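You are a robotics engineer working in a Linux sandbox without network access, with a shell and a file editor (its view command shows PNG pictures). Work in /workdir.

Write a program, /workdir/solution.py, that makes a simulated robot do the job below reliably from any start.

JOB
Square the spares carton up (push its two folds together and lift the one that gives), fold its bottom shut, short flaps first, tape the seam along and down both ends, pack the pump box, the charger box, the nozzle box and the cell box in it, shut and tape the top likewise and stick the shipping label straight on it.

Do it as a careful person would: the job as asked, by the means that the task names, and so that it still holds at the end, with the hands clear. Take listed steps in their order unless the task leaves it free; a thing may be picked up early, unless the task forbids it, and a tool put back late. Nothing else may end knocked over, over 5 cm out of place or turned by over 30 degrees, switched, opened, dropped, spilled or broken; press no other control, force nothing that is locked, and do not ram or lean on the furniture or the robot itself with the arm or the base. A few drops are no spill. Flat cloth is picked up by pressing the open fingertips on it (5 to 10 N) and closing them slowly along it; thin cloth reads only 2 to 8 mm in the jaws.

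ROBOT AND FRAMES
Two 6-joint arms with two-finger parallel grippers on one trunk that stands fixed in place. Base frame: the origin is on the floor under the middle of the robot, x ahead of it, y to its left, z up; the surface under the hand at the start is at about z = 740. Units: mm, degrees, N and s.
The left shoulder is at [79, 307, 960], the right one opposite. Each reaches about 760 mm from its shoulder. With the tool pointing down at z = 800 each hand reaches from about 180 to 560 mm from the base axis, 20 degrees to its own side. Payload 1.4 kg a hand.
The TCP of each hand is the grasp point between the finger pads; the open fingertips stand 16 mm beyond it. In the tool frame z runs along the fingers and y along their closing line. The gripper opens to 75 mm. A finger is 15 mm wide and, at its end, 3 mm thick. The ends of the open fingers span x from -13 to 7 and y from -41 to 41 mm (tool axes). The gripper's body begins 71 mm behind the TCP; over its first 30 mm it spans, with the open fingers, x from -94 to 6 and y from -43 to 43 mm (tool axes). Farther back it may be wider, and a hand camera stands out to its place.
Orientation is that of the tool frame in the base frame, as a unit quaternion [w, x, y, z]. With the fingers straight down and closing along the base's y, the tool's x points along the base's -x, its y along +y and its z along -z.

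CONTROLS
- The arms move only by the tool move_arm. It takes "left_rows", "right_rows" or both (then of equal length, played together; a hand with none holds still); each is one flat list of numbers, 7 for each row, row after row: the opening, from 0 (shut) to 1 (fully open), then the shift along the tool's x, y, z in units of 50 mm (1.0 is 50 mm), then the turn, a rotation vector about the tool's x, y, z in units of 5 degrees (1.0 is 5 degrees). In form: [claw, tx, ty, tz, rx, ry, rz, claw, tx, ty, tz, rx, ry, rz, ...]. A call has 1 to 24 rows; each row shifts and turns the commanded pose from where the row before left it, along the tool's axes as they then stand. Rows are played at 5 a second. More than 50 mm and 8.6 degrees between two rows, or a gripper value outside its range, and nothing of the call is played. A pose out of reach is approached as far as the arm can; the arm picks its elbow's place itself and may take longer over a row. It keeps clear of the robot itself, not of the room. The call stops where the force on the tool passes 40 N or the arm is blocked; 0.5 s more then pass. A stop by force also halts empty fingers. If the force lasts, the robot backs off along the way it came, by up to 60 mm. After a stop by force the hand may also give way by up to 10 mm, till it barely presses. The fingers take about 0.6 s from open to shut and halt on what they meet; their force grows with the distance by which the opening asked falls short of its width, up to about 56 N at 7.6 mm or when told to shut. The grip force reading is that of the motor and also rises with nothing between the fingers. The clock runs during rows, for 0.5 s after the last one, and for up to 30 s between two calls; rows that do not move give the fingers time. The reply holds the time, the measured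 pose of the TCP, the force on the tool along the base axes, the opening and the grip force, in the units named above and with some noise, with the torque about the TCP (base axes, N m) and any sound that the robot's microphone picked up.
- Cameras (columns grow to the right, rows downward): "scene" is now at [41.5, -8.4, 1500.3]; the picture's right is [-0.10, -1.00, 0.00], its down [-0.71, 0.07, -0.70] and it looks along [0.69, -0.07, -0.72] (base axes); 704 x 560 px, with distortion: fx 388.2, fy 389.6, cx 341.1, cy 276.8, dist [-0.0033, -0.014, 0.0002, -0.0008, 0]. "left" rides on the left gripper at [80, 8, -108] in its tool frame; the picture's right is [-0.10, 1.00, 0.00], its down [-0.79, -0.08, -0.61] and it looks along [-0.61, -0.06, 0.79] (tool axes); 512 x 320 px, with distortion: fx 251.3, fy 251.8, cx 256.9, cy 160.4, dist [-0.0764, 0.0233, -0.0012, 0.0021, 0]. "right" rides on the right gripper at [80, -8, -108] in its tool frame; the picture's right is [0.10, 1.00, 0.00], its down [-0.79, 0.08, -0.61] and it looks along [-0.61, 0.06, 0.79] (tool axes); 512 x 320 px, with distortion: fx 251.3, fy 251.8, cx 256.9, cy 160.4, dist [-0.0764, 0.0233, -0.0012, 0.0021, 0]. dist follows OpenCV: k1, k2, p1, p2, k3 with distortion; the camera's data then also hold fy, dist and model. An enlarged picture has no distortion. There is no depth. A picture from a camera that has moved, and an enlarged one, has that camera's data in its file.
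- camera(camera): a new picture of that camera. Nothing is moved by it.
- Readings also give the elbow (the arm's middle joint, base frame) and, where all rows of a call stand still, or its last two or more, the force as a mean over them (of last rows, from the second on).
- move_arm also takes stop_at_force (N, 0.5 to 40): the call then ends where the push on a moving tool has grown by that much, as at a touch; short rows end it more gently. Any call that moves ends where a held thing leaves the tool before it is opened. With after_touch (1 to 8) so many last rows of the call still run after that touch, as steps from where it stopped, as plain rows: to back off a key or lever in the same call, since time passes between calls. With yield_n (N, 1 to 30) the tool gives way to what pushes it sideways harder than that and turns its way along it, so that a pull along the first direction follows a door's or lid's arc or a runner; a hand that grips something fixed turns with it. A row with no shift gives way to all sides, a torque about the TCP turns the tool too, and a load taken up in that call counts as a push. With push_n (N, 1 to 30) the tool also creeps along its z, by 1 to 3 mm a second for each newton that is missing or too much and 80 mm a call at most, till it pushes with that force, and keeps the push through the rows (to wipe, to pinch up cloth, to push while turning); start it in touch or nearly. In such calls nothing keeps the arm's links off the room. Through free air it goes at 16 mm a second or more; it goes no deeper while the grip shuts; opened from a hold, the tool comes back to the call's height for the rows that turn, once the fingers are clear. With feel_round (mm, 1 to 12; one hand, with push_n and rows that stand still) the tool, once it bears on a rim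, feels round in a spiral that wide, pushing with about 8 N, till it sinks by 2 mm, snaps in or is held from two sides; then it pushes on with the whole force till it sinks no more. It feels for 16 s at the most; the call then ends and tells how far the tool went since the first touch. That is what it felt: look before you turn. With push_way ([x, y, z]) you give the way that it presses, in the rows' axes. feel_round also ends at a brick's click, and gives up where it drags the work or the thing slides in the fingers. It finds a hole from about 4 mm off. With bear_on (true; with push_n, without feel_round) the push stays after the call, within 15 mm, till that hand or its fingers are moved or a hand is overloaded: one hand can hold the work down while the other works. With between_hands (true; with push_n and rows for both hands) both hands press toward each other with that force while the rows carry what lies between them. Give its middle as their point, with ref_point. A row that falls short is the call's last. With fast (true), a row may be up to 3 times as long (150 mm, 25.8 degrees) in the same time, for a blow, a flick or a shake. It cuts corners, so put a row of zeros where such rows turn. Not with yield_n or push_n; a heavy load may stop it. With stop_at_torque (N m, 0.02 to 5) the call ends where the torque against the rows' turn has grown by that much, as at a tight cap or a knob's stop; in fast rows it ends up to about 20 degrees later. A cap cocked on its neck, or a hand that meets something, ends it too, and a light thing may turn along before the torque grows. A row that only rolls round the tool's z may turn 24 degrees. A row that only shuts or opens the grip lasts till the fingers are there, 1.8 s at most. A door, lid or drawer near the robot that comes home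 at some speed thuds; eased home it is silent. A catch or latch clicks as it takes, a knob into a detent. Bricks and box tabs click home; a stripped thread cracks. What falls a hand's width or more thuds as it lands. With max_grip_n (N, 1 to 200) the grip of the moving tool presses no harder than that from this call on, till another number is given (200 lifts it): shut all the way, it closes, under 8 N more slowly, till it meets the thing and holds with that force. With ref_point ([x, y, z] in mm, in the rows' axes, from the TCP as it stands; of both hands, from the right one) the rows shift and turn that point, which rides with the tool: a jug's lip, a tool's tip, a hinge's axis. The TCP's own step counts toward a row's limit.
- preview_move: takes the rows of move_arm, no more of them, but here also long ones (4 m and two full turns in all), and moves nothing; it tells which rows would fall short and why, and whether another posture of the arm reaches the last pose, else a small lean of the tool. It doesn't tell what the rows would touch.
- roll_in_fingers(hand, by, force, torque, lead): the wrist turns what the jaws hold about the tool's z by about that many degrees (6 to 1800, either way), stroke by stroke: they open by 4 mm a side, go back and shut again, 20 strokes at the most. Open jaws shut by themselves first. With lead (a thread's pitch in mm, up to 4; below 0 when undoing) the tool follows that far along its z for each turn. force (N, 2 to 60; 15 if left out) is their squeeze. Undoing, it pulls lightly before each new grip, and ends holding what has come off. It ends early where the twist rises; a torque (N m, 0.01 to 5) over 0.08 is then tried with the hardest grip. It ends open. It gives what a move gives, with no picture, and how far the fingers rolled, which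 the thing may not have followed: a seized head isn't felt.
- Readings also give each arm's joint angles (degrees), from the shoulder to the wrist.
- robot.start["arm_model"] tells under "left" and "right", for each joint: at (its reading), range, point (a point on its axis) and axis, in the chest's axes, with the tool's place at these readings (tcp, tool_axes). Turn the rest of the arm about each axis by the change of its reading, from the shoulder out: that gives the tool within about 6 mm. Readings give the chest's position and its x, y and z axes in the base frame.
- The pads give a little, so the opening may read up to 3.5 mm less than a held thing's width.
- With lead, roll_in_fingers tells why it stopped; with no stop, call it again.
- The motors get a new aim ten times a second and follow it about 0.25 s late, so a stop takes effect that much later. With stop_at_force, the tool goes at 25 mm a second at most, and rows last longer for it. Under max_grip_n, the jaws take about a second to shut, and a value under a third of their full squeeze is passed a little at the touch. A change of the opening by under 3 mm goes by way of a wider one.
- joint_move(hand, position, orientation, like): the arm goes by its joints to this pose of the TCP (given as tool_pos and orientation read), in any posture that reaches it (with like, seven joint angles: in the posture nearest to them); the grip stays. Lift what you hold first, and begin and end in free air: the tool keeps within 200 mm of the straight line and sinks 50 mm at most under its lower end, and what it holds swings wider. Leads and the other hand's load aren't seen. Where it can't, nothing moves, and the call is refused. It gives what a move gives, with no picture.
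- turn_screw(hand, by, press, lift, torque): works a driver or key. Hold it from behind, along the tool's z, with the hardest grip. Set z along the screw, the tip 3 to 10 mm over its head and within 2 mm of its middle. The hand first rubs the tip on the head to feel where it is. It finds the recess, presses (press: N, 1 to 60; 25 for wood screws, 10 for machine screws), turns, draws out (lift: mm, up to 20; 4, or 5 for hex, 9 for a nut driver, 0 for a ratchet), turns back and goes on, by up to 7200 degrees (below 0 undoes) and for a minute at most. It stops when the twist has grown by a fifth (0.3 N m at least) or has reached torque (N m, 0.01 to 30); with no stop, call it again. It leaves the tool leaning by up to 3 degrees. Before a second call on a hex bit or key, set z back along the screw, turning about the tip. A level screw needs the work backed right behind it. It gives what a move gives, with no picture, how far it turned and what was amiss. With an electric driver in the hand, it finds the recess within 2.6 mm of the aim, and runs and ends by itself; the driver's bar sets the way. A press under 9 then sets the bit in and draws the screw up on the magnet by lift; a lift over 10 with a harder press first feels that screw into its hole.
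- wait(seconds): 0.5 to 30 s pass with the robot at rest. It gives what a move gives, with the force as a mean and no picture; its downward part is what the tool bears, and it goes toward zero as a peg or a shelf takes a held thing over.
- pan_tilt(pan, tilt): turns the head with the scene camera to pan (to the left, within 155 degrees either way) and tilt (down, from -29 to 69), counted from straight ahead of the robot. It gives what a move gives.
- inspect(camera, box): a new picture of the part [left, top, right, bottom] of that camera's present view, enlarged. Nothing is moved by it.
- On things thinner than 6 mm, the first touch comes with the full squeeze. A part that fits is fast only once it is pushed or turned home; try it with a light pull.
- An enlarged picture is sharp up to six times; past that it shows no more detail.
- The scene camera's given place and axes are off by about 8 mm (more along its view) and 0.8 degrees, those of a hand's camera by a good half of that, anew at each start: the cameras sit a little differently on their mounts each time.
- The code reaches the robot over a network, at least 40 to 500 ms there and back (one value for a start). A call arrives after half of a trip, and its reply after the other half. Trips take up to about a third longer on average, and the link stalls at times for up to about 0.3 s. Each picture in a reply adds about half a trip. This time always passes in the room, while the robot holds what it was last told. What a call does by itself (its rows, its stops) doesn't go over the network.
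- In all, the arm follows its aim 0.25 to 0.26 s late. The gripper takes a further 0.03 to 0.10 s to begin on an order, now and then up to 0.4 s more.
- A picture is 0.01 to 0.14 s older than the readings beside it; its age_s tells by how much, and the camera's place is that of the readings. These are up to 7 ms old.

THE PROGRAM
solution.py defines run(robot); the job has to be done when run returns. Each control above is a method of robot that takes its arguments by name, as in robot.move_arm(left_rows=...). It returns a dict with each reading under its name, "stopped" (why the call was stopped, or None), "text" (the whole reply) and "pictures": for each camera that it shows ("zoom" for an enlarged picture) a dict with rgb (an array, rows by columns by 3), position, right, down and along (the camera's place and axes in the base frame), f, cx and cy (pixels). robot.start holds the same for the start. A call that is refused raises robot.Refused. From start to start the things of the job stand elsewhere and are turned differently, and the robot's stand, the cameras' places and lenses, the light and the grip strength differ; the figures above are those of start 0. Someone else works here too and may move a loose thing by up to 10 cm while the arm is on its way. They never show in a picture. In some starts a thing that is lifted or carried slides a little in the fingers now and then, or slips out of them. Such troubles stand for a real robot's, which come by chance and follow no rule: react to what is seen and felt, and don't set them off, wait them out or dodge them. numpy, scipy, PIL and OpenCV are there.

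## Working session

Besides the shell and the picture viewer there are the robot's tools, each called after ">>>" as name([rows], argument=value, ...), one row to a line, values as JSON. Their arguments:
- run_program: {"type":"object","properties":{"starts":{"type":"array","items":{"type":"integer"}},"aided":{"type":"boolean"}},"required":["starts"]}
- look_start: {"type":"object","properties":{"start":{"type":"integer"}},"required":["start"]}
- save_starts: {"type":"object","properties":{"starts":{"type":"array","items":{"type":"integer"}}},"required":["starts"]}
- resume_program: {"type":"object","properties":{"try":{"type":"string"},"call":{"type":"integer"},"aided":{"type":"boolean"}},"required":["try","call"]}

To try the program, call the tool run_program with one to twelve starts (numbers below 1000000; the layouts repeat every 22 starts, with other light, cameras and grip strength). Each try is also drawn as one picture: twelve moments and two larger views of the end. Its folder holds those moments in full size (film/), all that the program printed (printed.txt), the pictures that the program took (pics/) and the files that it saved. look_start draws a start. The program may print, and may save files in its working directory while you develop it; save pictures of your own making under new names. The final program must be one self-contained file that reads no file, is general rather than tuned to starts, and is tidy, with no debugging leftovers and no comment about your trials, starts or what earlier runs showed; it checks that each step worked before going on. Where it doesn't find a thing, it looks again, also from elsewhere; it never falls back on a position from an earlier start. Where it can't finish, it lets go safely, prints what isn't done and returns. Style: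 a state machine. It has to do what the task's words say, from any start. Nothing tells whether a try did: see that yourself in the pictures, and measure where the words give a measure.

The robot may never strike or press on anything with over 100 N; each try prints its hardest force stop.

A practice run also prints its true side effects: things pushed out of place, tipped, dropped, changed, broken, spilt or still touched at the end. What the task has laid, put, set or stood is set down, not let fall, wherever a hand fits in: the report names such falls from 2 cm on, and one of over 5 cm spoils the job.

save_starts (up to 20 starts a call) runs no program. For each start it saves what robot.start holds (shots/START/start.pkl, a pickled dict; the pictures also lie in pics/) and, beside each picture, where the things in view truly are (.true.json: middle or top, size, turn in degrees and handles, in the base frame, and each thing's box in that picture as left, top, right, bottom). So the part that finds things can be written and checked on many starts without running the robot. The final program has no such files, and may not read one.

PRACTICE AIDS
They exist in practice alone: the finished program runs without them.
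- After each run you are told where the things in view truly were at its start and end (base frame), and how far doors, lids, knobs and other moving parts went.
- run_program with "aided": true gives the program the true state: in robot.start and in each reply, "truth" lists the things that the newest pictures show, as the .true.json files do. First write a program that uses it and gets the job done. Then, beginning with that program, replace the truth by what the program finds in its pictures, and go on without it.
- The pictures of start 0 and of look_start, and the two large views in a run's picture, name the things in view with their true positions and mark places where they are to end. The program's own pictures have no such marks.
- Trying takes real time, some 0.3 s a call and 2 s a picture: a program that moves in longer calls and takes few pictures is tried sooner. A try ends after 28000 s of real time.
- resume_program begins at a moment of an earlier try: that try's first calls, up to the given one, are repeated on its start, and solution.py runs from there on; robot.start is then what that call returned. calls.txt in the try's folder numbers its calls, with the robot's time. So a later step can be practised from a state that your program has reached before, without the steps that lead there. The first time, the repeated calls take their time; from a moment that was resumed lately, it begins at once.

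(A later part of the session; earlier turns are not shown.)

```bash
cd /workdir && cat src/6_job.py | sed -n 480,860p
```

```text
            return self.pair("raise", self.stop_at_foot(tubes, aside), edge, None, choices), tubes

        plans, tubes = roomiest(plan, itertools.product((30, 70, 110), (0, -34, 34)))
        self.engage(plans, {self.right: UP * 0.5 - tube.along})
        self.play(plans, "raise")
        self.body.wait(6)
        back = [self.right.shifted(q, tubes[-1].foot - bent.foot) for q, bent in zip(plans[self.right].free, tubes)
                if bent.angle > 70][::-1]
        self.body.move({self.left: [plans[self.left].free[-1]] * len(back), self.right: back}, pace=8.0)
        self.carton = tubes[-1].bent(60)
        self.let_go({self.left: tube.along, self.right: UP * 0.5 - tube.along})
        self.park()
        return self.square

    def square(self):
        """Chooses the next step by how far the carton stands open."""
        tube = self.look_at("carton")
        if tube.angle > 85 or tube.shut:
            return self.stand
        return self.pop_open if tube.angle < 7 else self.raise_walls if tube.angle < 45 else self.overbend

    def overbend(self):
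        """The right fingers straddle the top fold and bend the walls so far past square that they spring back to it.

        Once the walls lean over, pressing down bends them on, and the left finger is no longer needed as a stop.
        """
        tube, room = self.carton, self.room()
        angles = [tube.angle, *np.linspace(tube.angle, 103, 5), 114, 125, 135, 135, 122, 108, 94]
        downs = [0, *np.linspace(0.5, 4, 5), 4, 4, 4, 7, 2, 1, 0]
        pushes = [0, 1.5, 2, 2, 2, 1.5, 1, 1, 1, 2, 0, 0, 0]

        def plan(shove, aside):
            shoves = np.interp(range(len(angles)), (1, 5), (0, shove))
            tubes, fork, choices = [tube.bent(*numbers) for numbers in zip(angles, shoves)], [], []
            for bent, down, push in zip(tubes, downs, pushes):
                on_wall = bent.on_wall(-1, 2 * HALF_WIDTH - 29)[0] + tube.ahead * aside
                on_top = bent.foot + bent.slope() * 2 * HALF_WIDTH - tube.along * (HALF_LENGTH - 29) + UP * CARD / 2
                across = on_top + tube.ahead * aside - on_wall
                into = unit(np.cross(across, tube.ahead))
                fork.append(Touch(on_wall + across / 2, into, tube.along * push - UP * down, room + bent.blocks(),
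                                  np.linalg.norm(across) + (0 if fork else 16), how=ANYHOW))
                choices.append(np.array([tool_axes(turn(across, forward) @ into, across * sign)
                                         for forward in range(-60, 61, 10) for sign in (1, -1)]))
            stop = self.stop_at_foot(tubes[:6] + tubes[5:6] * 7, aside)
            return self.pair("square", stop, fork, None, choices, (24, 11)), tubes

        to_the_spot = np.clip(tube.foot[1] - self.work_spot()[1], -60, 0)
        plans, tubes = roomiest(plan, itertools.product(to_the_spot + vec(0, 30, 60, 90), (0, -30, 30)))
        self.engage(plans)
        self.play(plans, "square", range(6))
        self.carton = tubes[5]
        del plans[self.left]
        self.let_go({self.left: tube.along})
        self.park(self.left)
        self.play(plans, "square", range(6, 10))
        self.body.wait(6)
        self.play(plans, "square", range(10, 13))
        self.carton = tubes[-1]
        self.let_go({self.right: UP - tube.along})
        self.park()
        return self.square

    def plan_carry(self, start, end, rolls, ends):
        """Holds the carton by its end walls and moves it from start to end, rolling it about its length.

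        start and end are (middle, yaw); ends tells how far it reaches below and above its middle at roll 0.
        The left hand's open fingertips turn it; the right hand's shut ones are the pivot.
        """
        count = 2 + int(max(abs(rolls[1] - rolls[0]) / 15, abs(end[1] - start[1]) / 12))
        poses = [(start[0], start[1], rolls[0])]
        for share in np.linspace(0, 1, count):
            roll = rolls[0] + (rolls[1] - rolls[0]) * share
            c, s = cos_sin(roll)
            middle = start[0] + (end[0] - start[0]) * share
            middle[2] = TABLE_Z + max(ends[0] * c, -ends[1] * c) + (HALF_WIDTH + CARD / 2) * abs(s) + 20
            poses.append((middle, start[1] + (end[1] - start[1]) * share, roll))
        poses.append((end[0] - UP * 3, end[1], rolls[1]))
        spins = [across + off for across in (90, 270) for off in range(-45, 46, 15)]
        spin, tilt = np.array(list(itertools.product(spins, range(-40, 41, 8)))).T
        room, touches, choices = self.room(), {self.left: [], self.right: []}, []
        for middle, yaw, roll in poses:
            axes = yawed(yaw) @ turn(LEFT, roll)
            hull = Block(middle + axes[:, 2] * (ends[1] - ends[0]) / 2, axes,
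                         vec(HALF_WIDTH, HALF_LENGTH, sum(ends) / 2) + CARD / 2)
            for arm, opening in ((self.left, 72.0), (self.right, 0.0)):
                into = -axes[:, 1] * arm.side
                touches[arm].append(Touch(middle - into * hull.half[1], into, into * 6.5 + UP * 0.6, room + [hull],
                                          opening, how=GRIPPING))
            choices.append(axes @ turn(LEFT, spin) @ turn(UP, tilt) @ tool_axes(-LEFT, UP))
        return self.pair("carry", touches[self.left], touches[self.right], choices, swivel=(8, 24))

    def carry(self, plans, result):
        self.engage(plans)
        for k in range(len(plans[self.left].free)):
            self.play(plans, "carry", [k], pace=10.0)
            if not 215 < self.body.span() < 285:
                raise Trouble("the carton is not between the hands")
        self.carton = result
        self.body.move({arm: plan.free[-1] for arm, plan in plans.items()}, pace=8.0)
        self.let_go({arm: result.along * arm.side for arm in plans})
        self.park()

    def stand(self):
        """Rolls the lying carton's near end up."""
        tube = self.look_at("carton")
        if not tube.shut:
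            self.done("square the carton up")
            self.spot = self.work_spot()
        result = Carton(*self.spot, CARRY_YAW, not tube.shut)
        self.carry(self.plan_carry((tube.middle(), tube.yaw), (result.centre, result.yaw), (-90, 0),
                                    (HALF_HEIGHT + FLAP * result.stilts, HALF_HEIGHT + FLAP)), result)
        return self.pack if tube.shut else self.fold_short

    def lay_down(self):
        """Rolls the taped bottom away from the robot, which is half of turning the carton over."""
        carton = self.look_at("carton")
        if abs(carton.yaw - CARRY_YAW) > 8:
            self.swivel_carton(CARRY_YAW)
            return self.lay_down
        result = Tube(*self.spot, CARRY_YAW, 90, shut=True)
        self.carry(self.plan_carry((carton.centre, carton.yaw), (result.middle(), result.yaw), (0, 90),
                                    (HALF_HEIGHT + FLAP, HALF_HEIGHT)), result)
        return self.square

    def fold_pair(self, sides, up, moment, angles):
        """Folds two facing flaps inward together, so that their pushes cancel."""
        carton, room = self.carton, self.room()
        sides = dict(zip(self.body.arms, sides))

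        def plan(aside):
            touches = {arm: [] for arm in sides}
            for share in np.linspace(0, 1, 7):
                bent = carton.folded(**{side: carton.flaps[side] + (angles - carton.flaps[side]) * share
                                        for side in sides.values()})
                for arm, side in sides.items():
                    point, into = bent.on_flap(side, up, aside)
                    force = into * moment / up * 1000 * min(1, 0.15 + share * 3)
                    touches[arm].append(Touch(point, into, force, room + bent.blocks()))
            return self.pair("fold", touches[self.left], touches[self.right]), aside

        plans, _ = roomiest(plan, zip((0, 30, -30)))
        self.engage(plans)
        done = self.press_along(plans)
        if done == 6:
            self.body.wait(5)
        self.body.move({arm: plan.free[done // 2:done + 1][::-1] for arm, plan in plans.items()}, pace=10.0)
        self.carton = carton.folded(**{side: max(carton.flaps[side], angles * done / 10) for side in sides.values()})
        self.let_go({arm: -plan.touches[done // 2].into for arm, plan in plans.items()})
        self.park()
        return done == 6

    def press_along(self, plans):
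        """Plays touches, pushing harder where a fingertip lags; tells the last touch that was tried."""
        extra = dict.fromkeys(plans, 0.0)
        for k in range(1, len(plans[self.left].free)):
            for _ in range(4):
                aims = {}
                for arm, plan in plans.items():
                    touch = plan.touches[k]
                    give = arm.give(plan.free[k], touch.point, touch.force + touch.into * extra[arm])
                    aims[arm] = plan.free[k] + give * min(1, (WRIST_GIVE - 1) / abs(give[3]))
                self.body.move(aims, pace=8.0)
                self.trace("fold", k, *extra.values())
                lags = {arm: (arm.tip(plan.free[k]) - arm.tip()) @ plan.touches[k].into for arm, plan in plans.items()}
                extra = {arm: np.clip(extra[arm] + lag / 5, -3, 6) for arm, lag in lags.items()}
                if max(lags.values()) < 6:
                    break
            if max(lags.values()) > 15:
                break
        return k

    def fold_short(self):
        carton = self.look_at("carton", SHORT_FLAPS)
        if min(carton.flaps[side] for side in SHORT_FLAPS) < 45:
            self.fold_pair(SHORT_FLAPS, 60, 0.22, 110)
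            return self.fold_short
        return self.crease_short

    def crease_short(self):
        """Pinches a short flap against its wall, far past shut, so that it springs back to shut."""
        carton = self.look_at("carton", SHORT_FLAPS)
        springy = [(arm, side) for arm, side in zip(self.body.arms, SHORT_FLAPS) if carton.flaps[side] < 82]
        if not springy:
            return self.fold_long
        arm, side = springy[0]
        middle, out, half = carton.hinge(side)
        choices = []
        for lean, forward, sign in itertools.product((15, 20, 25, 30), range(-60, 61, 10), (1, -1)):
            c, s = cos_sin(lean)
            closing = -out * c + UP * s
            choices.append(tool_axes(turn(closing, forward) @ (-out * s - UP * c), closing * sign))
        first = min(carton.flaps[side], 85)
        stages = [(first, 58, 75), ((first + 107) / 2, 58, 70), (107, 55, 62), (125, 51, 50), (137, 47, 40),
                  (152, 42, 24)]
        best = None
        for aside, sign in itertools.product((0, 25, 45), (1, -1)):
            touches = []
            for angle, up, opening in stages:
                bent = carton.folded(**{side: angle})
                blocks = self.room() + [block for block, name in zip(bent.blocks(), list(SIDES) * 2) if name != side]
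                touches.append(Touch(bent.on_flap(side, up, aside)[0], -UP, -UP * 3, blocks, opening, sign, ANYHOW))
            plan = arm.plan(touches, np.array(choices[sign < 0::2]), swivel=0)
            if best is None or plan.cost + aside / 200 < best[0]:
                best = plan.cost + aside / 200, plan
        plan = best[1]
        self.what = "crease"
        self.engage({arm: plan})
        self.play({arm: plan}, "crease", pace=6.0)
        self.body.wait(6)
        for k in (3, 1):
            arm.opening = plan.touches[k].opening
            self.body.move({arm: plan.free[k]}, pace=8.0)
        self.carton = carton.folded(**{side: 90})
        self.body.move({arm: arm.shifted(arm.told, -arm.pose(plan.free[0])[1][:, 2] * 50)})
        self.park(arm)
        return self.crease_short

    def fold_long(self):
        """Turns the carton to where both hands have room for taping, and folds the long flaps."""
        carton = self.look_at("carton", LONG_FLAPS)
        if self.plan_taping(carton)[0] > 2:
            yaws = np.arange(22, 44, 2.5)
            costs = [min(self.plan_taping(carton.moved(*self.swivel_goal(), yaw))[0], 50) for yaw in yaws]
            best = yaws[1 + np.convolve(costs, (1, 2, 1), "valid").argmin()]
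            if abs(best - carton.yaw) > 3:
                self.swivel_carton(best)
                return self.fold_long
        if min(carton.flaps[side] for side in LONG_FLAPS) < 38:
            if self.fold_pair(LONG_FLAPS, 64, 0.52, 84):
                return self.fold_long
            print("a long flap catches on a short one")
            self.look_at("carton", LONG_FLAPS)
            self.swivel_carton(CARRY_YAW)
            self.carton = self.carton.folded(**dict.fromkeys(SHORT_FLAPS, 66))
            return self.crease_short
        self.done("fold the bottom shut" if carton.stilts else "fold the top shut")
        return self.fetch_gun

    def swivel_goal(self):
        """As near its spot as the carton gets by being pushed lengthwise."""
        centre, along = self.carton.centre[:2], self.carton.along[:2]
        return centre + along * np.clip((self.spot - centre) @ along, -50, 50)

    def swivel_carton(self, yaw):
        """Turns the carton on the table by pushing its end walls near opposite corners."""
        carton, room, touches = self.carton, self.room(), {self.left: [], self.right: []}
        shift, yaw = self.swivel_goal() - carton.centre[:2], yaw + math.copysign(3, yaw - carton.yaw)
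        for share in np.linspace(0, 1, 4):
            moved = carton.moved(*(carton.centre[:2] + shift * share), carton.yaw + (yaw - carton.yaw) * share)
            for arm in touches:
                into = -moved.along * arm.side
                point = moved.centre - into * (HALF_LENGTH + CARD / 2) + UP * 22
                point -= moved.across * arm.side * math.copysign(52, yaw - carton.yaw)
                touches[arm].append(Touch(point, into, into * 0.3, room + moved.blocks()))
        plans = self.pair("swivel", touches[self.left], touches[self.right])
        self.engage(plans)
        self.play(plans, "swivel")
        self.carton = moved
        self.let_go({arm: moved.along * arm.side for arm in plans})
        self.park()

    # ---- taking things up and putting them down

    def grip_cost(self, arm, name, thing, grip):
        """How tight it is to take or lay a thing there (or at each of many places) with that grip."""
        q = arm.joints(*grip.tool_pose(thing.centre, thing.axes))
        both = np.array([q, arm.shifted(q, UP * 50)])
        return arm.cost(both, both, self.room(name) + self.carton.blocks(), opening=grip.width + 26).max(0)

    def take(self, arm, name, grip):
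        thing = self.lying[name]
        q = arm.joints(*grip.tool_pose(thing.centre, thing.axes))
        arm.opening = arm.width = grip.width + 26
        self.approach(arm, arm.shifted(q, UP * 50))
        self.body.trim(arm, q)
        self.close_on(arm, Held(name, grip, thing))
        del self.lying[name]
        if name == "gun":
            self.gun_home = self.gun_home or thing
        self.rest[arm] = arm.shifted(q, UP * 25)
        self.body.move({arm: arm.bearing(self.rest[arm])}, pace=8.0)

    def close_on(self, arm, held):
        opening = arm.opening
        self.body.grip(arm, 0.0, 200 if held.name == "gun" else 35)
        self.trace("grip", held.name, arm.width)
        if not -4.5 < arm.width - held.grip.width < 3:
            self.body.grip(arm, opening)
            raise Trouble(f"the {held.name} is not between the fingers")
        self.held[arm], arm.load = held, held.grip.load

    def forget(self, arm):
        self.rest[arm], arm.load = PARKED, NO_LOAD
        return self.held.pop(arm)

    def release(self, arm, play):
        self.body.grip(arm, self.forget(arm).grip.width + play)

    def lay(self, arm, place, check=True):
        """Sets what a hand holds down on the table."""
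        name, grip, _ = self.held[arm]
        q = arm.joints(*grip.tool_pose(place.centre, place.axes))
        (self.approach if check else self.travel)(arm, arm.shifted(q, UP * 25))
        self.trace("load", name)
        self.body.move({arm: [arm.bearing(q), arm.shifted(q, -UP * 3)]}, pace=5.0)
        self.release(arm, 26)
        self.lying[name] = place
        self.body.move({arm: arm.shifted(q, UP * 50)})

    # ---- packing

    def pack(self):
        """Puts the next box into the carton; the left hand brings it nearer first if need be."""
        name = next((name for name in BOX_SIZES if name not in self.packed), None)
        if name is None:
            self.done("pack the boxes")
            return self.fold_short
        self.look_at("carton")
        box, grips = self.look_at(name), self.packing_grips(name)
        grip = min(grips, key=lambda grip: self.grip_cost(self.right, name, box, grip))
        if self.grip_cost(self.right, name, box, grip) > 2:
            self.bring_nearer(name, grips)
            return self.pack
        self.take(self.right, name, grip)
        way = self.way_in(grip, self.lane(name))
        self.approach(self.right, way[0])
        self.set_in(name, way, self.go_in(way))
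        return {"pump": self.centre_pump, "charger": self.make_room}.get(name, self.pack)

    def bring_nearer(self, name, grips):
        """Lays a box where the right hand can take it, or else takes away the one that lies there."""
        if self.ferry(name, lambda places: np.min([self.grip_cost(self.right, name, places, grip) for grip in grips], 0)):
            return
        others = [other for other in self.lying if other not in (name, "gun") and self.may_move(other)]
        if not others:
            raise Trouble(f"no way to bring the {name} box nearer")
        nearest = min(others, key=lambda other: np.linalg.norm(self.lying[other].centre - self.right.base))
        raise InTheWay(nearest, vec(*self.right.base[:2], TABLE_Z, 520)[None])

    def packing_grips(self, name):
        return [box_grip(BOX_SIZES[name] / 2, 0, side, 14 if name in ("nozzle", "cell") else 20) for side in (1, -1)]

    def lane(self, name):
        across, height = LANES[name]
        x, y, _ = self.carton.centre + self.carton.across * across
        return box_block(name, x, y, self.carton.yaw + 90, TABLE_Z + 2 * CARD + height)

    def way_in(self, grip, place):
        """The roomiest way down between the flaps to a box's place, which may be reached either way round."""
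        arm, carton, options = self.right, self.carton, []
        blocks = self.room() + carton.blocks()
        outward = np.cross(place.centre - arm.base, UP)
        highest = carton.top[2] + FLAP + 45 - place.centre[2]
        heights = np.append(np.linspace(highest, 48, 6), (28, 10, 0))
        inward = -carton.across * ((place.centre - carton.centre) @ carton.across)
        centres = place.centre + heights[:, None] * UP + np.interp(heights, (48, 80), (0, 0.7))[:, None] * inward
        for end_for_end, lean in itertools.product((0, 180), (0, 12, 24)):
            axes = turn(outward, np.interp(heights, (highest / 2, highest), (0, lean))) @ place.axes
            way = arm.joints(*grip.tool_pose(centres, axes @ yawed(end_for_end)))
            cost = arm.cost(way[:-1], way[:-1], blocks, opening=grip.width).max()
            options.append((cost + lean / 100 + abs(way[-1, 5]) / 100, way))
        cost, way = min(options, key=lambda option: option[0])
        self.note("in", {arm: Plan(way, way, (), cost)})
        if cost > ROOMY:
            raise Trouble("no way into the carton")
        return way

    def go_in(self, way):
        """Goes down to where the hand is still clear of the packed boxes; tells how it has to be aimed off there."""
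        self.body.move({self.right: self.right.bearing(way[:-4])}, pace=12.0, settle=0)
        return self.body.trim(self.right, way[-4])

    def go_down(self, way, offset):
        """Goes the rest of the way in, and makes sure that nothing held the hand up."""
        arm = self.right
        self.body.move({arm: arm.bearing(arm.shifted(way[-3:-1], offset))}, pace=6.0)
        miss = arm.pose(way[-2])[0] - arm.pose()[0]
        self.trace("down", str(offset), str(miss))
        if miss[2] > -6:
            self.body.move({arm: arm.shifted(arm.told, miss.clip(-4, 4) * (1, 1, 0))}, pace=6.0, settle=1)
            self.body.move({arm: arm.shifted(arm.told, UP * (min(miss[2], 3) - 12))}, pace=5.0)
```

```bash
cd /workdir && cat src/6_job.py | sed -n 860,1230p
```

```text
            self.body.move({arm: arm.shifted(arm.told, UP * (min(miss[2], 3) - 12))}, pace=5.0)
        self.trace("down", str(arm.pose()[0] - arm.pose(way[-1])[0]))
        if arm.pose()[0][2] > arm.pose(way[-1])[0][2] + 7:
            self.come_out(way)
            raise Trouble("something is in the way inside the carton")

    def come_out(self, way):
        arm = self.right
        self.body.move({arm: arm.shifted(arm.told, UP * 28)}, pace=7.0, settle=0)
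        self.body.move({arm: arm.bearing(way[-4::-1])}, pace=12.0, settle=0)

    def set_in(self, name, way, offset):
        self.go_down(way, offset)
        self.trace("set", name)
        self.release(self.right, 10 if name == "nozzle" else 16)
        self.packed[name] = self.lane(name)
        self.come_out(way)
        self.park(self.right)

    def centre_pump(self):
        """The pump box, the longest, must lie midway, out of the sweep of both short flaps."""
        arm, carton = self.right, self.look_at("carton")
        grip = self.packing_grips("pump")[0]
        pump, goal = self.eyes.packed_box("pump", self.packed["pump"], carton), self.lane("pump")
        if pump is None:
            raise Trouble("the pump box is not to be seen in the carton")
        self.packed["pump"] = pump
        across, along, _ = (pump.centre - goal.centre) @ carton.axes
        twist = wrap(heading(pump.axes[:, 0]) - heading(goal.axes[:, 0]), 180)
        self.trace("pump", across, along, twist)
        patience = 0.5 * self.visits["centre_pump"]
        if abs(along) < 2 + patience and abs(twist) < 4 + patience and abs(across) < 7 + patience:
            return self.make_room
        way = self.way_in(grip, pump._replace(centre=pump.centre - carton.along * along / 2))
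        arm.opening = arm.width = grip.width + 24
        self.travel(arm, way[0])
        offset = self.go_in(way)
        self.go_down(way, offset)
        self.close_on(arm, Held("pump", grip, pump))
        place, axes = arm.pose()
        shift = (goal.centre - pump.centre) * (1, 1, 0)
        way[-4:] = arm.joints(place + shift + vec(48, 28, 10, 0)[:, None] * UP, yawed(-twist) @ axes)
        self.body.move({arm: arm.bearing(arm.shifted(arm.read, offset + UP * 20))}, pace=6.0, settle=0)
        self.set_in("pump", way, self.body.trim(arm, way[-3]))
        return self.centre_pump

    def make_room(self):
        """The fingers go down beside the box packed last and open, which pushes it to the nearer wall."""
        arm, carton = self.right, self.look_at("carton")
        name = list(self.packed)[-1]
        lane, width = LANES[name][0], BOX_SIZES[name][1]
        outward = carton.across * np.sign(lane)
        beside = self.lane(name)._replace(centre=self.lane(name).centre - outward * (width / 2 + 13))
        way = self.way_in(self.packing_grips(name)[0], beside)
        arm.opening = arm.width = 0.0
        self.travel(arm, way[0])
        self.go_down(way, self.go_in(way))
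        start, stroke = arm.told, HALF_WIDTH - 45 - width - (beside.centre - carton.centre) @ outward
        for share in np.linspace(0, 1, 9)[1:]:
            arm.opening = 66 * share
            self.body.move({arm: arm.shifted(start, outward * stroke * share)}, settle=1)
        arm.opening = 40.0
        self.body.move({arm: arm.told})
        self.trace("set", name)
        self.come_out(way)
        self.park(arm)
        return self.pack

    def make_way(self, name, balls):
        """Lays a thing where it is clear of some balls and of the carton."""
        self.visits["moving the " + name] += 1
        if name == "gun":
            self.move_gun(self.gun_rest(balls))
            return

        standing = Carton(*(self.work_spot(name) if self.spot is None else self.spot), CARRY_YAW, True)

        def crowding(places):
            gaps = np.minimum(gaps_to_balls(box_balls(places), balls), gaps_to_blocks(box_balls(places), self.carton.blocks()))
            left_of_it = places.centre[:, 1] - standing.centre[1] - HALF_LENGTH
            return 2 * np.exp(-gaps.min(-1).clip(-40) / 40) + np.exp((70 - left_of_it).clip(max=80) / 30)

        self.ferry(name, crowding)

    def free_room(self, name, places):
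        """How far a box would lie from other things and from the table's edges, at each of some places."""
        balls, (near, far) = box_balls(places), self.table
        inside = np.minimum(balls[..., :2] - near, far + (40, 0) - balls[..., :2]).min(-1) - balls[..., 3]
        return np.minimum(gaps_to_blocks(balls, self.room(name)[1:] + self.carton.blocks()), inside).min(-1)

    def ferry(self, name, wish):
        """The left hand lays a box elsewhere on the table; wish tells the cost of places. False if there is none."""
        arm, (near, far) = self.left, self.table
        if arm in self.held:
            box, taking = self.held[arm].origin, [(0.0, self.held[arm].grip)]
        else:
            box = self.lying[name]
            taking = sorted(((self.grip_cost(arm, name, box, grip) + abs(grip.axes[0, 2]) / 3, grip)
                             for grip in leaning_grips(box)), key=lambda option: option[0])
        if taking[0][0] > 2.5 and self.visits["dragging the " + name] < 3:
            self.drag(name)
            return True
        x, y, yaw = np.array(list(itertools.product(np.arange(near[0] + 35, far[0] + 20, 20),
                                                    np.arange(far[1] - 35, far[1] - 480, -20), range(0, 360, 30)))).T
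        places = Block(np.column_stack([x, y, 0 * x + box.centre[2]]), yawed(yaw), box.half)
        gaps = self.free_room(name, places)
        places, gaps = some_of(places, gaps >= min(8, gaps.max())), gaps[gaps >= min(8, gaps.max())]
        costs = np.exp((5 - gaps) / 12) + wish(places)
        places, costs = some_of(places, np.argsort(costs)[:800]), np.sort(costs)[:800]
        costs = np.array([cost + costs + self.grip_cost(arm, name, places, grip) for cost, grip in taking[:5]])
        which, where = np.unravel_index(costs.argmin(), costs.shape)
        grip, place = taking[which][1], some_of(places, where)
        self.note("ferry", {arm: Plan([arm.joints(*grip.tool_pose(b.centre, b.axes)) for b in (box, place)], 0, (), costs.min())})
        if costs.min() > ROOMY:
            return False
        if arm not in self.held:
            self.take(arm, name, grip)
        self.lay(arm, place)
        self.park(arm)
        return True

    def drag(self, name):
        """Presses a fingertip on a box that can't be gripped where it lies, and draws it to where it can."""
        self.visits["dragging the " + name] += 1
        box = self.lying[name]
        shifts = np.vstack([CIRCLE * far for far in (30, 55, 80, 105, 130)])
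        gaps = np.min([self.free_room(name, box._replace(centre=box.centre + shifts * share))
                       for share in (0.25, 0.5, 0.75, 1)], 0)
        goals = box._replace(centre=box.centre + shifts)
        costs = np.min([self.grip_cost(self.left, name, goals, grip) for grip in leaning_grips(box)], 0)
        shift = shifts[np.argmin(costs + np.exp(np.minimum(-gaps / 6, 3)) + np.linalg.norm(shifts, axis=1) / 200)]
        top, blocks = box.centre + UP * box.half[2], self.room(name) + self.carton.blocks()
        touches = [Touch(top + shift * share, -UP, unit(shift) * 2 * (share > 0) - UP * 4, blocks, how=GRIPPING)
                   for share in np.linspace(0, 1, 4)]
        plans, arm = roomiest(lambda arm: ({arm: arm.plan(touches)}, arm), zip(self.body.arms))
        self.what = "drag"
        self.engage(plans, but=name)
        self.play(plans, "drag")
        self.lying[name] = box._replace(centre=box.centre + shift)
        self.let_go({arm: UP})
        self.park(arm)
        self.look_at(name)

    # ---- the tape gun

    def gun_cost(self, gun, grip):
        return self.grip_cost(self.right, "gun", gun, grip)

    def gun_rest(self, avoid=None):
        """A place near its own, clear of some balls, where the hand can take the gun either way round."""
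        home, room, options = self.gun_home or self.lying["gun"], self.room("gun")[1:] + self.carton.blocks(), []
        if avoid is None:
            avoid = vec(*self.carton.middle()[:2], TABLE_Z, 200)[None]
        roll = home.centre + home.axes @ ROLL
        for dx, dy, yaw in itertools.product(range(-120, 21, 20), range(-20, 81, 25), range(30, 101, 10)):
            gun = Gun(*(roll + vec(dx, dy, 0) - yawed(yaw) @ ROLL)[:2], yaw)
            balls = placed(GUN_BALLS, gun.centre, gun.axes)
            gap = min(gaps_to_blocks(balls, room).min(), gaps_to_balls(balls, avoid).min())
            cost = self.gun_cost(gun, TAPING_GRIP) + math.exp(min(10, (15 - gap) / 15))
            options.append((cost + abs(yaw - home.yaw) / 400 - dx / 1000, gun))
        return min(options, key=lambda option: option[0])[1]

    def move_gun(self, goal):
        """Lifts the gun a little and lays it elsewhere."""
        if self.right not in self.held:
            gun = self.lying["gun"]
            self.take(self.right, "gun", min(CARRYING_GRIPS, key=lambda grip: self.gun_cost(gun, grip)
                                             + self.gun_cost(goal, grip)))
        self.lay(self.right, goal)
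        self.park()

    def fetch_gun(self):
        """Takes the gun with the hand's camera toward the roll; it is turned first if the wrist can't do that."""
        if self.right in self.held:
            return self.tape
        if self.gun_cost(self.look_at("gun"), TAPING_GRIP) < 1.5:
            self.take(self.right, "gun", TAPING_GRIP)
            return self.tape
        self.move_gun(self.gun_rest())
        return self.fetch_gun

    def tape(self):
        """The left hand holds the flaps shut while the roller goes up one end, along the seam and down the other."""
        left, right, body = self.left, self.right, self.body
        if right not in self.held:
            return self.fetch_gun
        self.park(left)
        carton = self.look_at("carton", LONG_FLAPS)
        _, steps = self.plan_taping(carton)
        self.travel(right, Roller(body, carton).path(IN_SIGHT)[0][0])
        grip = self.eyes.grip_on_gun(right)
        self.trace("gun", grip)
        self.what = "hold"
        self.engage({left: steps["hold"]})
        self.play({left: steps["hold"]}, "hold")
        carton = self.carton = self.eyes.carton(carton.folded(far=90, near=90))
        if left.tip()[2] > carton.top[2] + 14:
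            raise Trouble("the long flaps are not held shut")
        roller = Roller(body, carton, grip)
        self.travel(right, roller.path(AT_THE_START)[0][0])
        roller.go(AT_THE_START * 2)
        if not roller.go(UP_THE_END):
            raise Trouble("the tape has not taken hold")
        roller.go(ON_TO_THE_TOP)
        left.opening = FULL_OPENING
        self.let_go({left: UP})
        self.engage({left: steps["anchor"]})
        self.play({left: steps["anchor"]}, "anchor")
        roller.go(ALONG_THE_TOP + OVER_THE_END + DOWN_THE_END + CUTTING + OFF_THE_END)
        self.let_go({left: UP})
        return self.put_gun_down

    def put_gun_down(self):
        self.park(self.left)
        if self.right in self.held:
            self.move_gun(self.gun_rest())
        return self.check_tape

    def check_tape(self):
        """A seam that is not taped from end to end and down the end in sight gets another strip."""
        carton = self.look_at("carton", LONG_FLAPS)
        if not self.eyes.taped(carton):
            print("the seam is not taped all along")
            return self.fold_long
        self.carton = carton.folded(**dict.fromkeys(SIDES, 90))
        self.done("tape the bottom" if carton.stilts else "tape the top")
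        return self.lay_down if carton.stilts else self.put_gun_back

    def put_gun_back(self):
        gun, home = self.look_at("gun"), self.gun_home
        if np.linalg.norm(gun.centre - home.centre) < 25 and abs(wrap(gun.yaw - home.yaw)) < 12:
            return self.fetch_label
        self.move_gun(home)
        return self.put_gun_back

    def plan_taping(self, carton):
        """The cost of taping a carton that stands so, and the left hand's plans for it."""
        shut = carton.folded(**dict.fromkeys(SIDES, 90))
        room, held, self.right.load = self.room("gun"), self.right.load, TAPING_GRIP.load
        cost, swept = 0.0, {}
        for name, stations in (("hold", IN_SIGHT + AT_THE_START + UP_THE_END + ON_TO_THE_TOP),
                               ("anchor", ALONG_THE_TOP + OVER_THE_END + DOWN_THE_END + CUTTING)):
            free, pressing = Roller(self.body, carton).path(stations)
            cost += self.right.cost(free, pressing, room, opening=22).max()
            swept[name] = thinned(self.right.balls(free, 22)[0])
        self.right.load = held
        blocks = room + shut.blocks()
        hold = [Touch(carton.top + carton.along * 75 + UP * up, -UP, -UP * force, blocks, opening)
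                for up, force, opening in ((60, 0, 75), (30, 7, 72), (0, 16, 62))]
        leans = itertools.product(range(-56, 57, 7), (-1, 1))
        choices = np.array([tool_axes(turn(carton.across, lean) @ -UP, carton.across * sign) for lean, sign in leans])
        steps = {"hold": self.left.plan(hold, choices, [swept["hold"]] * 3, swivel=0)}
        for along, across in ((72, 54), (80, 66)):
            point = carton.top + carton.along * along + carton.across * across
            anchor = [Touch(point, -UP, carton.along * 2 - UP * 17, blocks)]
            plan = self.left.plan(anchor, None, [swept["anchor"]])
            if "anchor" not in steps or plan.cost + 0.3 < steps["anchor"].cost:
                steps["anchor"] = plan
        return cost + total_cost(steps), steps

    # ---- the label

    def fetch_label(self):
        """Pinches the end of the label that stands out from the feeder, and draws the label off."""
        arm, room = self.left, self.room() + self.carton.blocks()
        label = self.label = self.eyes.label(self.label)
        inward = label.axes[:, 0]
        tip = label.centre - inward * (LABEL_SIZE[0] / 2 - PINCH)
        options = []
        for pitch, side in itertools.product((6, 12, 18), (1, -1)):
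            axes = tool_axes(turn(label.axes[:, 1], pitch) @ inward, UP * side)
            way = arm.joints(tip - axes @ FINGERTIP - inward * vec(45, 25, 0)[:, None], axes)
            options.append((arm.cost(way, way, room, opening=24).max() + abs(pitch - 12) / 50, way))
        cost, way = min(options, key=lambda option: option[0])
        self.note("label", {arm: Plan(way, way, (), cost)})
        if cost > ROOMY:
            raise Trouble("the label is out of reach")
        arm.opening = arm.width = 24.0
        self.travel(arm, way[0])
        self.body.trim(arm, way[1])
        self.body.trim(arm, way[2])
        self.body.grip(arm, 0.0, 20)
        self.body.move({arm: [arm.shifted(way[2], (UP * 0.3 - inward) * far) for far in (10, 40, 100)]}, pace=5.0)
        self.body.move({arm: arm.shifted(arm.told, UP * 70)})
        self.rest[arm] = arm.told
        if self.eyes.still_there(label):
            self.rest[arm] = PARKED
            raise Trouble("the label has stayed on the feeder")
        return self.stick_label

    def stick_label(self):
        """Lays the label on from its free end; the right hand holds that down while the left one draws off."""
        left, right, body = self.left, self.right, self.body
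        carton = self.look_at("carton")
        forward, free, blocks = -carton.along, LABEL_SIZE[0] - PINCH, self.room() + carton.blocks()
        heights = vec(95, 70, 62, 54, 45, 35, 25, 16, 10)
        slack = np.minimum(24, free - np.sqrt(free ** 2 - heights ** 2))
        axes = tool_axes(turn(np.cross(UP, forward), 24) @ forward, UP * np.sign(left.pose()[1][2, 1]))

        def plan(aside):
            tip = carton.top + carton.across * aside - forward * (LABEL_SIZE[0] / 2 - PINCH)
            way = left.joints(tip + heights[:, None] * UP + slack[:, None] * forward - axes @ FINGERTIP, axes)
            hold = [Touch(tip + forward * 70, -UP, -UP * 7, blocks)]
            return {left: Plan(way, way, (), left.cost(way[:-2], way[:-2], blocks).max()),
                    right: right.plan(hold, None, [thinned(left.balls(way[-1])[0])])}, way

        plans, way = roomiest(plan, zip((LABEL_ASIDE, -LABEL_ASIDE)))
        self.note("stick", plans)
        del plans[left]
        left.load = Load(string_of_balls(FINGERTIP, FINGERTIP + vec(0, -np.sign(axes[2, 1]) * 35, 70), 3, 30), 0, 0 * UP)
        self.travel(left, way[0])
        left.load = NO_LOAD
        body.move({left: left.shifted(way[1:], body.trim(left, way[0]))}, pace=4.0)
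        self.engage(plans)
        self.play(plans, "label")
        self.rest[left] = PARKED
        body.grip(left, 8.0)
        body.move({left: left.shifted(left.told, -forward * 45)}, pace=4.0)
        self.let_go({left: UP, right: UP})
        self.park()
        return self.press_label

    def press_label(self):
        """Dabs the label down from end to end with the open fingertips."""
        arm, carton = self.right, self.look_at("carton")
        label = self.eyes.stuck_label(carton)
        blocks = self.room() + carton.blocks()
        touches = [Touch(label.centre + label.axes[:, 0] * along, -UP, -UP * 8, blocks, 40.0)
                   for along in np.linspace(-49, 49, 8)]
        leans = itertools.product(range(-30, 31, 10), (-1, 1))
        choices = np.array([tool_axes(turn(carton.across, lean) @ -UP, carton.across * sign) for lean, sign in leans])
        plan = arm.plan(touches, choices, swivel=10)
        self.what = "dab"
        self.engage({arm: plan})
        for free, pressing in zip(plan.free, plan.pressing):
            above = arm.shifted(free, UP * 9)
            self.body.move({arm: [above, pressing]}, pace=8.0, settle=3)
            self.trace("dab")
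            self.body.move({arm: above}, pace=10.0, settle=1)
        self.let_go({arm: UP})
        self.park()
        return self.check_label

    def check_label(self):
        carton = self.look_at("carton")
        skew = wrap(heading(self.eyes.stuck_label(carton).axes[:, 0]) - heading(carton.along), 180)
        print("The job is done." if abs(skew) < 5 else f"Not done: the label is {abs(skew):.0f} degrees askew.")

    def trace(self, *words):
        pass


def total_cost(plans):
    return sum(plan.cost for plan in plans.values())


def roomiest(plan, variants):
    """Plans variants until one is roomy, else takes the best; plan gives the hands' plans first."""
    tried = []
    for variant in variants:
        tried.append(plan(*variant))
        if total_cost(tried[-1][0]) < 1:
            break
    return min(tried, key=lambda result: total_cost(result[0]))
```

```bash
cd /workdir && cat src/1_geom.py src/2_arm.py
```

```text
"""Squares the spares carton up, shuts and tapes its bottom, packs it, shuts and tapes its top, labels it.

The job is a state machine (class Job). Each state looks with the head camera, plans the hands' poses
against a model of the room, acts, and looks again to see whether the step worked.
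Units: mm, degrees, N; base frame unless said otherwise.
"""
import copy
import itertools
import math
from collections import Counter, namedtuple

import cv2
import numpy as np
from scipy.optimize import least_squares, minimize
from scipy.sparse.csgraph import dijkstra
from scipy.spatial.distance import cdist
from scipy.spatial.transform import Rotation

# ---------------------------------------------------------------------------------------------- geometry

EYE = np.eye(3)
AHEAD, LEFT, UP = EYE
TABLE_Z = 740.0

Block = namedtuple("Block", "centre axes half")


class Trouble(Exception):
    """A step did not go as it should."""


def vec(*parts):
    return np.array(parts, float)


def unit(v):
    v = np.asarray(v, float)
    return v / np.linalg.norm(v, axis=-1, keepdims=True)


def cos_sin(degrees):
    return np.cos(np.radians(degrees)), np.sin(np.radians(degrees))


def wrap(degrees, period=360):
    return (degrees + period / 2) % period - period / 2


def heading(v):
    return math.degrees(math.atan2(v[1], v[0]))


def turn(axis, degrees):
    """Rotation about an axis; an array of angles gives an array of rotations."""
    x, y, z = unit(axis)
    cross = np.array([[0, -z, y], [z, 0, -x], [-y, x, 0]])
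    c, s = cos_sin(np.asarray(degrees, float)[..., None, None])
    return EYE + s * cross + (1 - c) * (cross @ cross)


def yawed(degrees):
    return turn(UP, degrees)


def rotation_vector(axes):
    return np.degrees(Rotation.from_matrix(axes).as_rotvec())


def rotation_of(vector):
    return Rotation.from_rotvec(np.radians(vector)).as_matrix()


def tool_axes(pointing, closing):
    """Tool frame whose fingers lie along pointing and close as nearly as may be along closing."""
    z = unit(pointing)
    y = unit(closing - z * (closing @ z))
    return np.column_stack([np.cross(y, z), y, z])


def string_of_balls(start, end, count, radius):
    """Balls (x, y, z, radius) along a line; start and end may be arrays of points."""
    share = np.linspace(0, 1, count)[:, None]
    centres = np.asarray(start, float)[..., None, :] * (1 - share) + np.asarray(end, float)[..., None, :] * share
    return np.concatenate([centres, np.full(centres.shape[:-1] + (1,), float(radius))], -1)


def placed(balls, origin, axes):
    """Balls given in a frame, moved to where that frame (or each of an array of frames) stands."""
    centres = balls[:, :3] @ np.swapaxes(axes, -1, -2) + origin[..., None, :]
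    return np.concatenate([centres, np.broadcast_to(balls[:, 3:], centres.shape[:-1] + (1,))], -1)


def gaps_to_blocks(balls, blocks):
    """Each ball's distance from the nearest block, below zero inside one."""
    nearest = np.full(balls.shape[:-1], 1e3, np.float32)
    points = balls[..., :3].astype(np.float32).reshape(-1, 3).T
    for block in blocks:
        axes = block.axes.T.astype(np.float32)
        out = np.abs(axes @ points - (axes @ block.centre)[:, None].astype(np.float32))
        out -= block.half[:, None].astype(np.float32)
        gap = np.sqrt((np.maximum(out, 0) ** 2).sum(0)) + np.minimum(out.max(0), 0)
        np.minimum(nearest, gap.reshape(nearest.shape), out=nearest)
    return nearest - balls[..., 3]


def thinned(balls):
    """Fewer balls that fill about the same room."""
    balls = balls.reshape(-1, 4)
    balls = balls[np.argsort(-balls[:, 3])]
    return balls[np.unique((balls[:, :3] // 24).astype(int), axis=0, return_index=True)[1]] + vec(0, 0, 0, 4)


def gaps_to_balls(balls, others):
    """Each ball's distance from the nearest of the other balls."""
    points = balls[..., :3].reshape(-1, 3)
    gaps = [(cdist(part, others[:, :3]) - others[:, 3]).min(1) for part in np.array_split(points, 1 + len(points) // 2000)]
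    return np.concatenate(gaps).reshape(balls.shape[:-1]) - balls[..., 3]


# ---------------------------------------------------------------------------------------------- the arms

JOINT_LOW = vec(-148, -88, 26, -88, 2, -118)
JOINT_HIGH = vec(173, 118, 175, 88, 178, 118)
JOINT_STIFFNESS = vec(80, 80, 80, 10, 10, 10)  # N m per radian
WRIST_GIVE = 13.0  # where the fourth joint stays farther than this from its aim, the arm counts as blocked
JOINT_TRAVEL = vec(1.0, 0.9, 0.7, 0.5, 0.4, 0.25)  # how much a degree of each joint counts in a route
ARM_DOUBT = vec(5, 5, 4, 0.5, 0.5, 0.8, 0.8, 0.8, 1.8, 1.8, 1.5)  # the usual size of Arm.correct's errors
UPPER_ARM, FOREARM, WRIST, HAND = vec(0, 0, 264), vec(245, 0, 60), vec(74, 0, 0), vec(166.3, 0, -44)
LEVEL = np.array([[0, 0, 1], [0, 1, 0], [-1, 0, 0.0]])  # tool axes with the fingers pointing ahead
FINGERTIP = vec(0, 0, 13.5)
TIP_HALF = vec(6, 3, 0)  # half the size of the shut fingertips
FULL_OPENING = 75.0
FINGER_EDGES = unit([(0, 0.3, -1), (0, -0.3, -1), (-0.97, 0.3, -1), (-0.97, -0.3, -1)])  # from the tip; they are slippery
TRUNK = [Block(vec(-100, 0, 600), EYE, vec(260, 440, 293)), Block(vec(-35, 0, 1200), EYE, vec(30, 35, 310)),
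         Block(vec(10, 0, 1490), EYE, vec(55, 70, 50))]

Load = namedtuple("Load", "balls weight middle width", defaults=(0.0,))  # what a hand holds, in the tool frame
NO_LOAD = Load(np.zeros((0, 4)), 0.0, np.zeros(3))

# One moment of a contact: the fingertip (or the finger named by finger, -1 or 1 along the tool's y) lies
# on point and pushes with force; into is the direction into the surface.
# how tells whether any part of the finger will do, only its tip, or only its tip so square on that it grips.
ANYHOW, BY_TIP, GRIPPING = range(3)
Touch = namedtuple("Touch", "point into force blocks opening finger how", defaults=(0.0, 0, BY_TIP))
Plan = namedtuple("Plan", "free pressing touches cost")  # joint angles without and with the push


def hand_balls(side, opening):
    """The gripper in the tool frame, without the last 14 mm of its fingers."""
    parts = [string_of_balls((-44, 0, -110), (-44, 0, -166), 2, 35),
             string_of_balls((15, 0, -118), (55, 8 * side, -118), 3, 8), [[82, 8 * side, -116, 18]]]
    for x in (-4, -44, -84):
        parts += [string_of_balls((x, -38, z), (x, 38, z), 2, 10) for z in (-68, -91)]
    outline = np.vstack([np.linspace((6, 2), (6, -58), 7), np.linspace((-19, 2), (-90, -58), 9),
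                         np.linspace((-12, -12), (-40, -54), 4)])
    x, z = outline.T
    for y in (-1, 1):
        parts.append(np.column_stack([x, y * (opening / 2 + 3 + (16 - z) * 0.31), z, 0 * z]))
        if opening > 10:
            parts.append(np.column_stack([x, y * opening / 2 + 0 * z, z, 0 * z])[:16:2])
    return np.vstack(parts)


class Arm:
    """One arm: its geometry, what it was last told and what it holds."""

    def __init__(self, name):
        self.name = name
        self.side = 1 if name == "left" else -1
        self.correct(np.zeros(len(ARM_DOUBT)))
        self.told = self.read = None
        self.opening = FULL_OPENING
        self.width = FULL_OPENING
        self.load = NO_LOAD

    def correct(self, errors):
        """Takes over how the arm differs from its drawing: its base's shift and tilt, its joints' zeros."""
        self.base = vec(60, 300 * self.side, 960) + errors[:3]
        self.tilt = rotation_of(vec(*errors[3:5], 0))
        self.offsets = errors[5:]

    def chain(self, q):
        """The tool's place and axes, the joints' places and the joints' axes."""
        q = q + self.offsets
        way = -self.side
        axes = self.tilt @ yawed(way * q[..., 0])
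        hinge = axes[..., 1]
        shoulder = self.base + axes @ vec(20, 0, 0)
        axes = axes @ turn(LEFT, q[..., 1])
        elbow = shoulder + axes @ UPPER_ARM
        axes = axes @ turn(LEFT, q[..., 2] - 90)
        wrist = elbow + axes @ FOREARM
        axes = axes @ turn(LEFT, q[..., 3])
        knuckle, swing = wrist + axes @ WRIST, -way * axes[..., 2]
        axes = axes @ yawed(-way * (q[..., 4] - 90)) @ turn(AHEAD, way * q[..., 5])
        points = [self.base + 0 * elbow, shoulder, elbow, wrist, knuckle, knuckle]
        lines = [way * UP + 0 * elbow, hinge, hinge, hinge, swing, way * axes[..., 0]]
        return knuckle + axes @ HAND, axes @ LEVEL, np.stack(points, -2), np.stack(lines, -2)

    def pose(self, q=None):
        return self.chain(self.read if q is None else q)[:2]

    def tip(self, q=None):
        place, axes = self.pose(q)
        return place + axes @ FINGERTIP

    def joints(self, place, axes):
        """Joint angles for poses; for a pose out of reach the elbow comes out straight, past its limit."""
        way = -self.side
        knuckle = (place - axes @ (LEVEL.T @ HAND) - self.base) @ self.tilt
        swing = np.degrees(np.arctan2(knuckle[..., 1], knuckle[..., 0]))
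        rest = yawed(-swing) @ self.tilt.T @ axes @ LEVEL.T
        bend = np.degrees(np.arcsin(np.clip(rest[..., 1, 0], -1, 1)))
        pitch = np.degrees(np.arctan2(-rest[..., 2, 0], rest[..., 0, 0]))
        roll = np.degrees(np.arctan2(-rest[..., 1, 2], rest[..., 1, 1]))
        c, s = cos_sin(pitch)
        out = np.hypot(knuckle[..., 0], knuckle[..., 1]) - 20 - WRIST[0] * c
        high = knuckle[..., 2] + WRIST[0] * s
        span, upper, fore = np.hypot(out, high), UPPER_ARM[2], np.linalg.norm(FOREARM)

        def corner(a, b, opposite):
            return np.degrees(np.arccos(np.clip((a * a + b * b - opposite * opposite) / (2 * a * b), -1, 1)))

        lift = np.degrees(np.arctan2(out, high)) - corner(upper, span, fore)
        elbow = 180 - corner(upper, fore, span) + math.degrees(math.atan2(FOREARM[2], FOREARM[0]))
        q = np.stack([way * swing, lift, elbow, wrap(pitch - lift - elbow + 90), 90 - way * bend, way * roll], -1)
        return q - self.offsets

    @staticmethod
    def play_left(q):
        """Degrees to the nearest joint limit."""
        return np.minimum(q - JOINT_LOW, JOINT_HIGH - q).min(-1)

    def give(self, q, point, force):
        """How far the soft joints give way when the hand exerts force at point."""
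        _, _, points, lines = self.chain(q)
        torque = (np.cross(np.asarray(point)[..., None, :] - points, force) * lines).sum(-1) / 1000
        return np.degrees(torque / JOINT_STIFFNESS)

    def bearing(self, q):
        """What has to be told for the arm to stand at q with its load."""
        place, axes = self.pose(q)
        return q + self.give(q, place + axes @ self.load.middle, UP * self.load.weight)

    def push(self, point):
        """The force exerted at point, reckoned from how far the joints have given way."""
        weight = 1 / vec(0.4, 0.4, 0.4, 0.06, 0.06, 0.06) * np.radians(JOINT_STIFFNESS)
        each = np.column_stack([self.give(self.read, point, force) * weight for force in EYE])
        return np.linalg.lstsq(each, (self.told - self.bearing(self.read)) * weight, rcond=None)[0]

    def balls(self, q=None, opening=None, loaded=True):
        """The arm and its load as balls, and for each the share of the usual clearance that it needs."""
        place, axes, points, _ = self.chain(self.read if q is None else q)
        hand = hand_balls(self.side, self.width if opening is None else opening)
        balls = np.concatenate([placed(np.vstack([hand, self.load.balls]) if loaded else hand, place, axes),
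                                string_of_balls(points[..., 4, :], points[..., 3, :], 2, 36),
                                string_of_balls(points[..., 3, :], points[..., 2, :], 6, 42)], -2)
        need = np.ones(balls.shape[-2])
        need[:len(hand)] = np.minimum(1, 0.1 + (16 - hand[:, 2]) / 100)
        return balls, need

    def clearance(self, q, blocks, others=None, opening=None):
        """Distance from the blocks and, less a wider berth, from the other arm's balls."""
        balls, need = self.balls(q, opening)
        gap = (gaps_to_blocks(balls, list(blocks) + TRUNK) / need).min(-1)
        if others is not None:
            gap = np.minimum(gap, (gaps_to_balls(balls, others) / need).min(-1) - 15)
        return gap

    def berth(self, q, blocks, others):
        """Like clearance, but the plain distance of any part, the fingertips too."""
        tips = string_of_balls(FINGERTIP - LEFT * self.width / 2, FINGERTIP + LEFT * self.width / 2, 2, 5)
        balls = np.concatenate([self.balls(q)[0], placed(tips, *self.pose(q))], -2)
        return np.minimum(gaps_to_blocks(balls, list(blocks) + TRUNK), gaps_to_balls(balls, others) - 15).min(-1)

    def any_axes(self, near):
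        """A spread of the tool orientations that this arm can take near a point."""
        bend, pitch, roll = np.array(list(itertools.product(range(-77, 78, 11), range(-10, 111, 10),
                                                            range(-110, 111, 20)))).T
        return yawed(heading(near - self.base)) @ turn(LEFT, pitch) @ yawed(bend) @ turn(AHEAD, roll) @ LEVEL

    def cost(self, free, pressing, blocks, others=None, opening=None, wanted=True):
        """How tight each of some postures is: well under 1 is roomy, 5 is touching or at a joint's limit."""
        play = np.minimum(self.play_left(free), self.play_left(pressing))
        cost = np.full(play.shape, 1e6)
        able = (play > 0) & wanted
        if able.any():
            gap = self.clearance(free[able], blocks, others, opening)
            twist = (pressing - free)[able]
            cost[able] = (np.exp(np.minimum((11 - gap) / 7, 12)) + np.exp((5 - play[able]) / 4)
                          + (twist ** 2).sum(-1) / 2000 + np.clip(np.abs(twist[..., 3]) - WRIST_GIVE + 2, 0, 8) / 2)
        return cost

    def touching(self, touch, axes):
        """Joint angles, without and with the push, for a touch made with the tool turned to axes."""
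        tip = touch.point - touch.into * (np.abs(touch.into @ axes) @ TIP_HALF)[..., None]
        free = self.joints(tip - axes @ (FINGERTIP + vec(0, touch.finger * touch.opening / 2, 0)), axes)
        return free, free + self.give(free, tip, touch.force)

    def plan(self, touches, choices=None, others=None, swivel=24):
        """The roomiest run of tool orientations for a run of touches.

        choices holds the orientations allowed (one array, or one for each touch, matched by index), others
        the other arm's balls at each touch; the choice changes by swivel degrees a touch at the most.
        """
        if choices is None:
            choices = self.any_axes(touches[len(touches) // 2].point)
        if np.ndim(choices) == 3:
            choices = [choices] * len(touches)
        flat = choices[0].reshape(-1, 9)
        total, came_from, postures = None, [], []
        for k, touch in enumerate(touches):
            postures.append(self.touching(touch, choices[k]))
            cost = np.zeros(len(choices[k]))
            if touch.how != ANYHOW:
                rake = np.degrees(np.arcsin((-touch.into @ choices[k] @ FINGER_EDGES.T).min(-1)))
                cost += np.exp((10 - rake) / 6)
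            if touch.how == GRIPPING:
                slant = np.degrees(np.arccos(choices[k][..., 2] @ touch.into * 0.9999))
                cost += np.exp(np.minimum(slant - 33, 50) / 5)
            cost += self.cost(*postures[-1], touch.blocks, None if others is None else others[k], touch.opening,
                              cost < 8)
            if total is not None:
                best = np.argsort(total)[:300]
                apart = np.degrees(np.arccos(np.clip((flat @ flat[best].T - 1) / 2, -1, 1)))
                ways = total[best] + np.where(apart <= swivel + 0.5, 0.15 * (apart / 20) ** 2, 1e6)
                came_from.append(best[ways.argmin(1)])
                cost = cost + ways.min(1)
            total = cost
        picks = [int(total.argmin())]
        for back in reversed(came_from):
            picks.insert(0, back[picks[0]])
        return Plan(*(np.array([postures[k][part][i] for k, i in enumerate(picks)]) for part in (0, 1)),
                    touches, float(total.min()) / len(touches))

    def shifted(self, q, shift):
        place, axes = self.pose(q)
        return self.joints(place + shift, axes)

    def nudged(self, q, shift):
        """Like shifted for a short way, but with the wrist kept still."""
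        place, _, points, lines = self.chain(q)
        rates = np.cross(lines[:3], place - points[:3]).T
        return q + np.append(np.degrees(np.linalg.solve(rates, shift)), np.zeros(3))

    def route(self, goal, blocks, others):
        """Joint angles that lead from where the arm is to goal, clear of everything; None if there are none."""
        ends = np.array([np.clip(self.read, JOINT_LOW, JOINT_HIGH), goal])
        end_places, end_gaps = self.pose(ends)[0], self.berth(ends, blocks, others)

        def clear(q):
            near = cdist(self.pose(q)[0], end_places) * 0.15 + end_gaps - 1.5
            return self.berth(q, blocks, others) >= np.minimum(22, near.min(1))

        def leg_clear(a, b):
            return clear(np.linspace(a, b, 2 + int(np.abs((b - a) * JOINT_TRAVEL).max() / 1.5))).all()

        if leg_clear(*ends):
            return ends[1:]
        chance = np.random.default_rng(0)
        for spread in (22, 45):
            between = ends[0] + (ends[1] - ends[0]) * chance.uniform(-0.1, 1.1, (500, 1)).clip(0, 1)
            between = between + chance.normal(0, spread, (500, 6)) * chance.uniform(0.3, 1, (500, 1))
            between = between[self.play_left(between) > 3]
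            nodes = np.vstack([ends, between[clear(between)][:160]])
            lengths = cdist(nodes * JOINT_TRAVEL, nodes * JOINT_TRAVEL) + 6
            known = set()
            for _ in range(400):
                before = dijkstra(lengths, indices=0, return_predecessors=True)[1]
                if before[1] < 0:
                    break
                way = [1]
                while way[0]:
                    way.insert(0, before[way[0]])
                for a, b in zip(way, way[1:]):
                    if (a, b) not in known and not leg_clear(nodes[a], nodes[b]):
                        lengths[a, b] = lengths[b, a] = 0
                        break
                    known.add((a, b))
                else:
                    return nodes[way[1:]]
        return None
```

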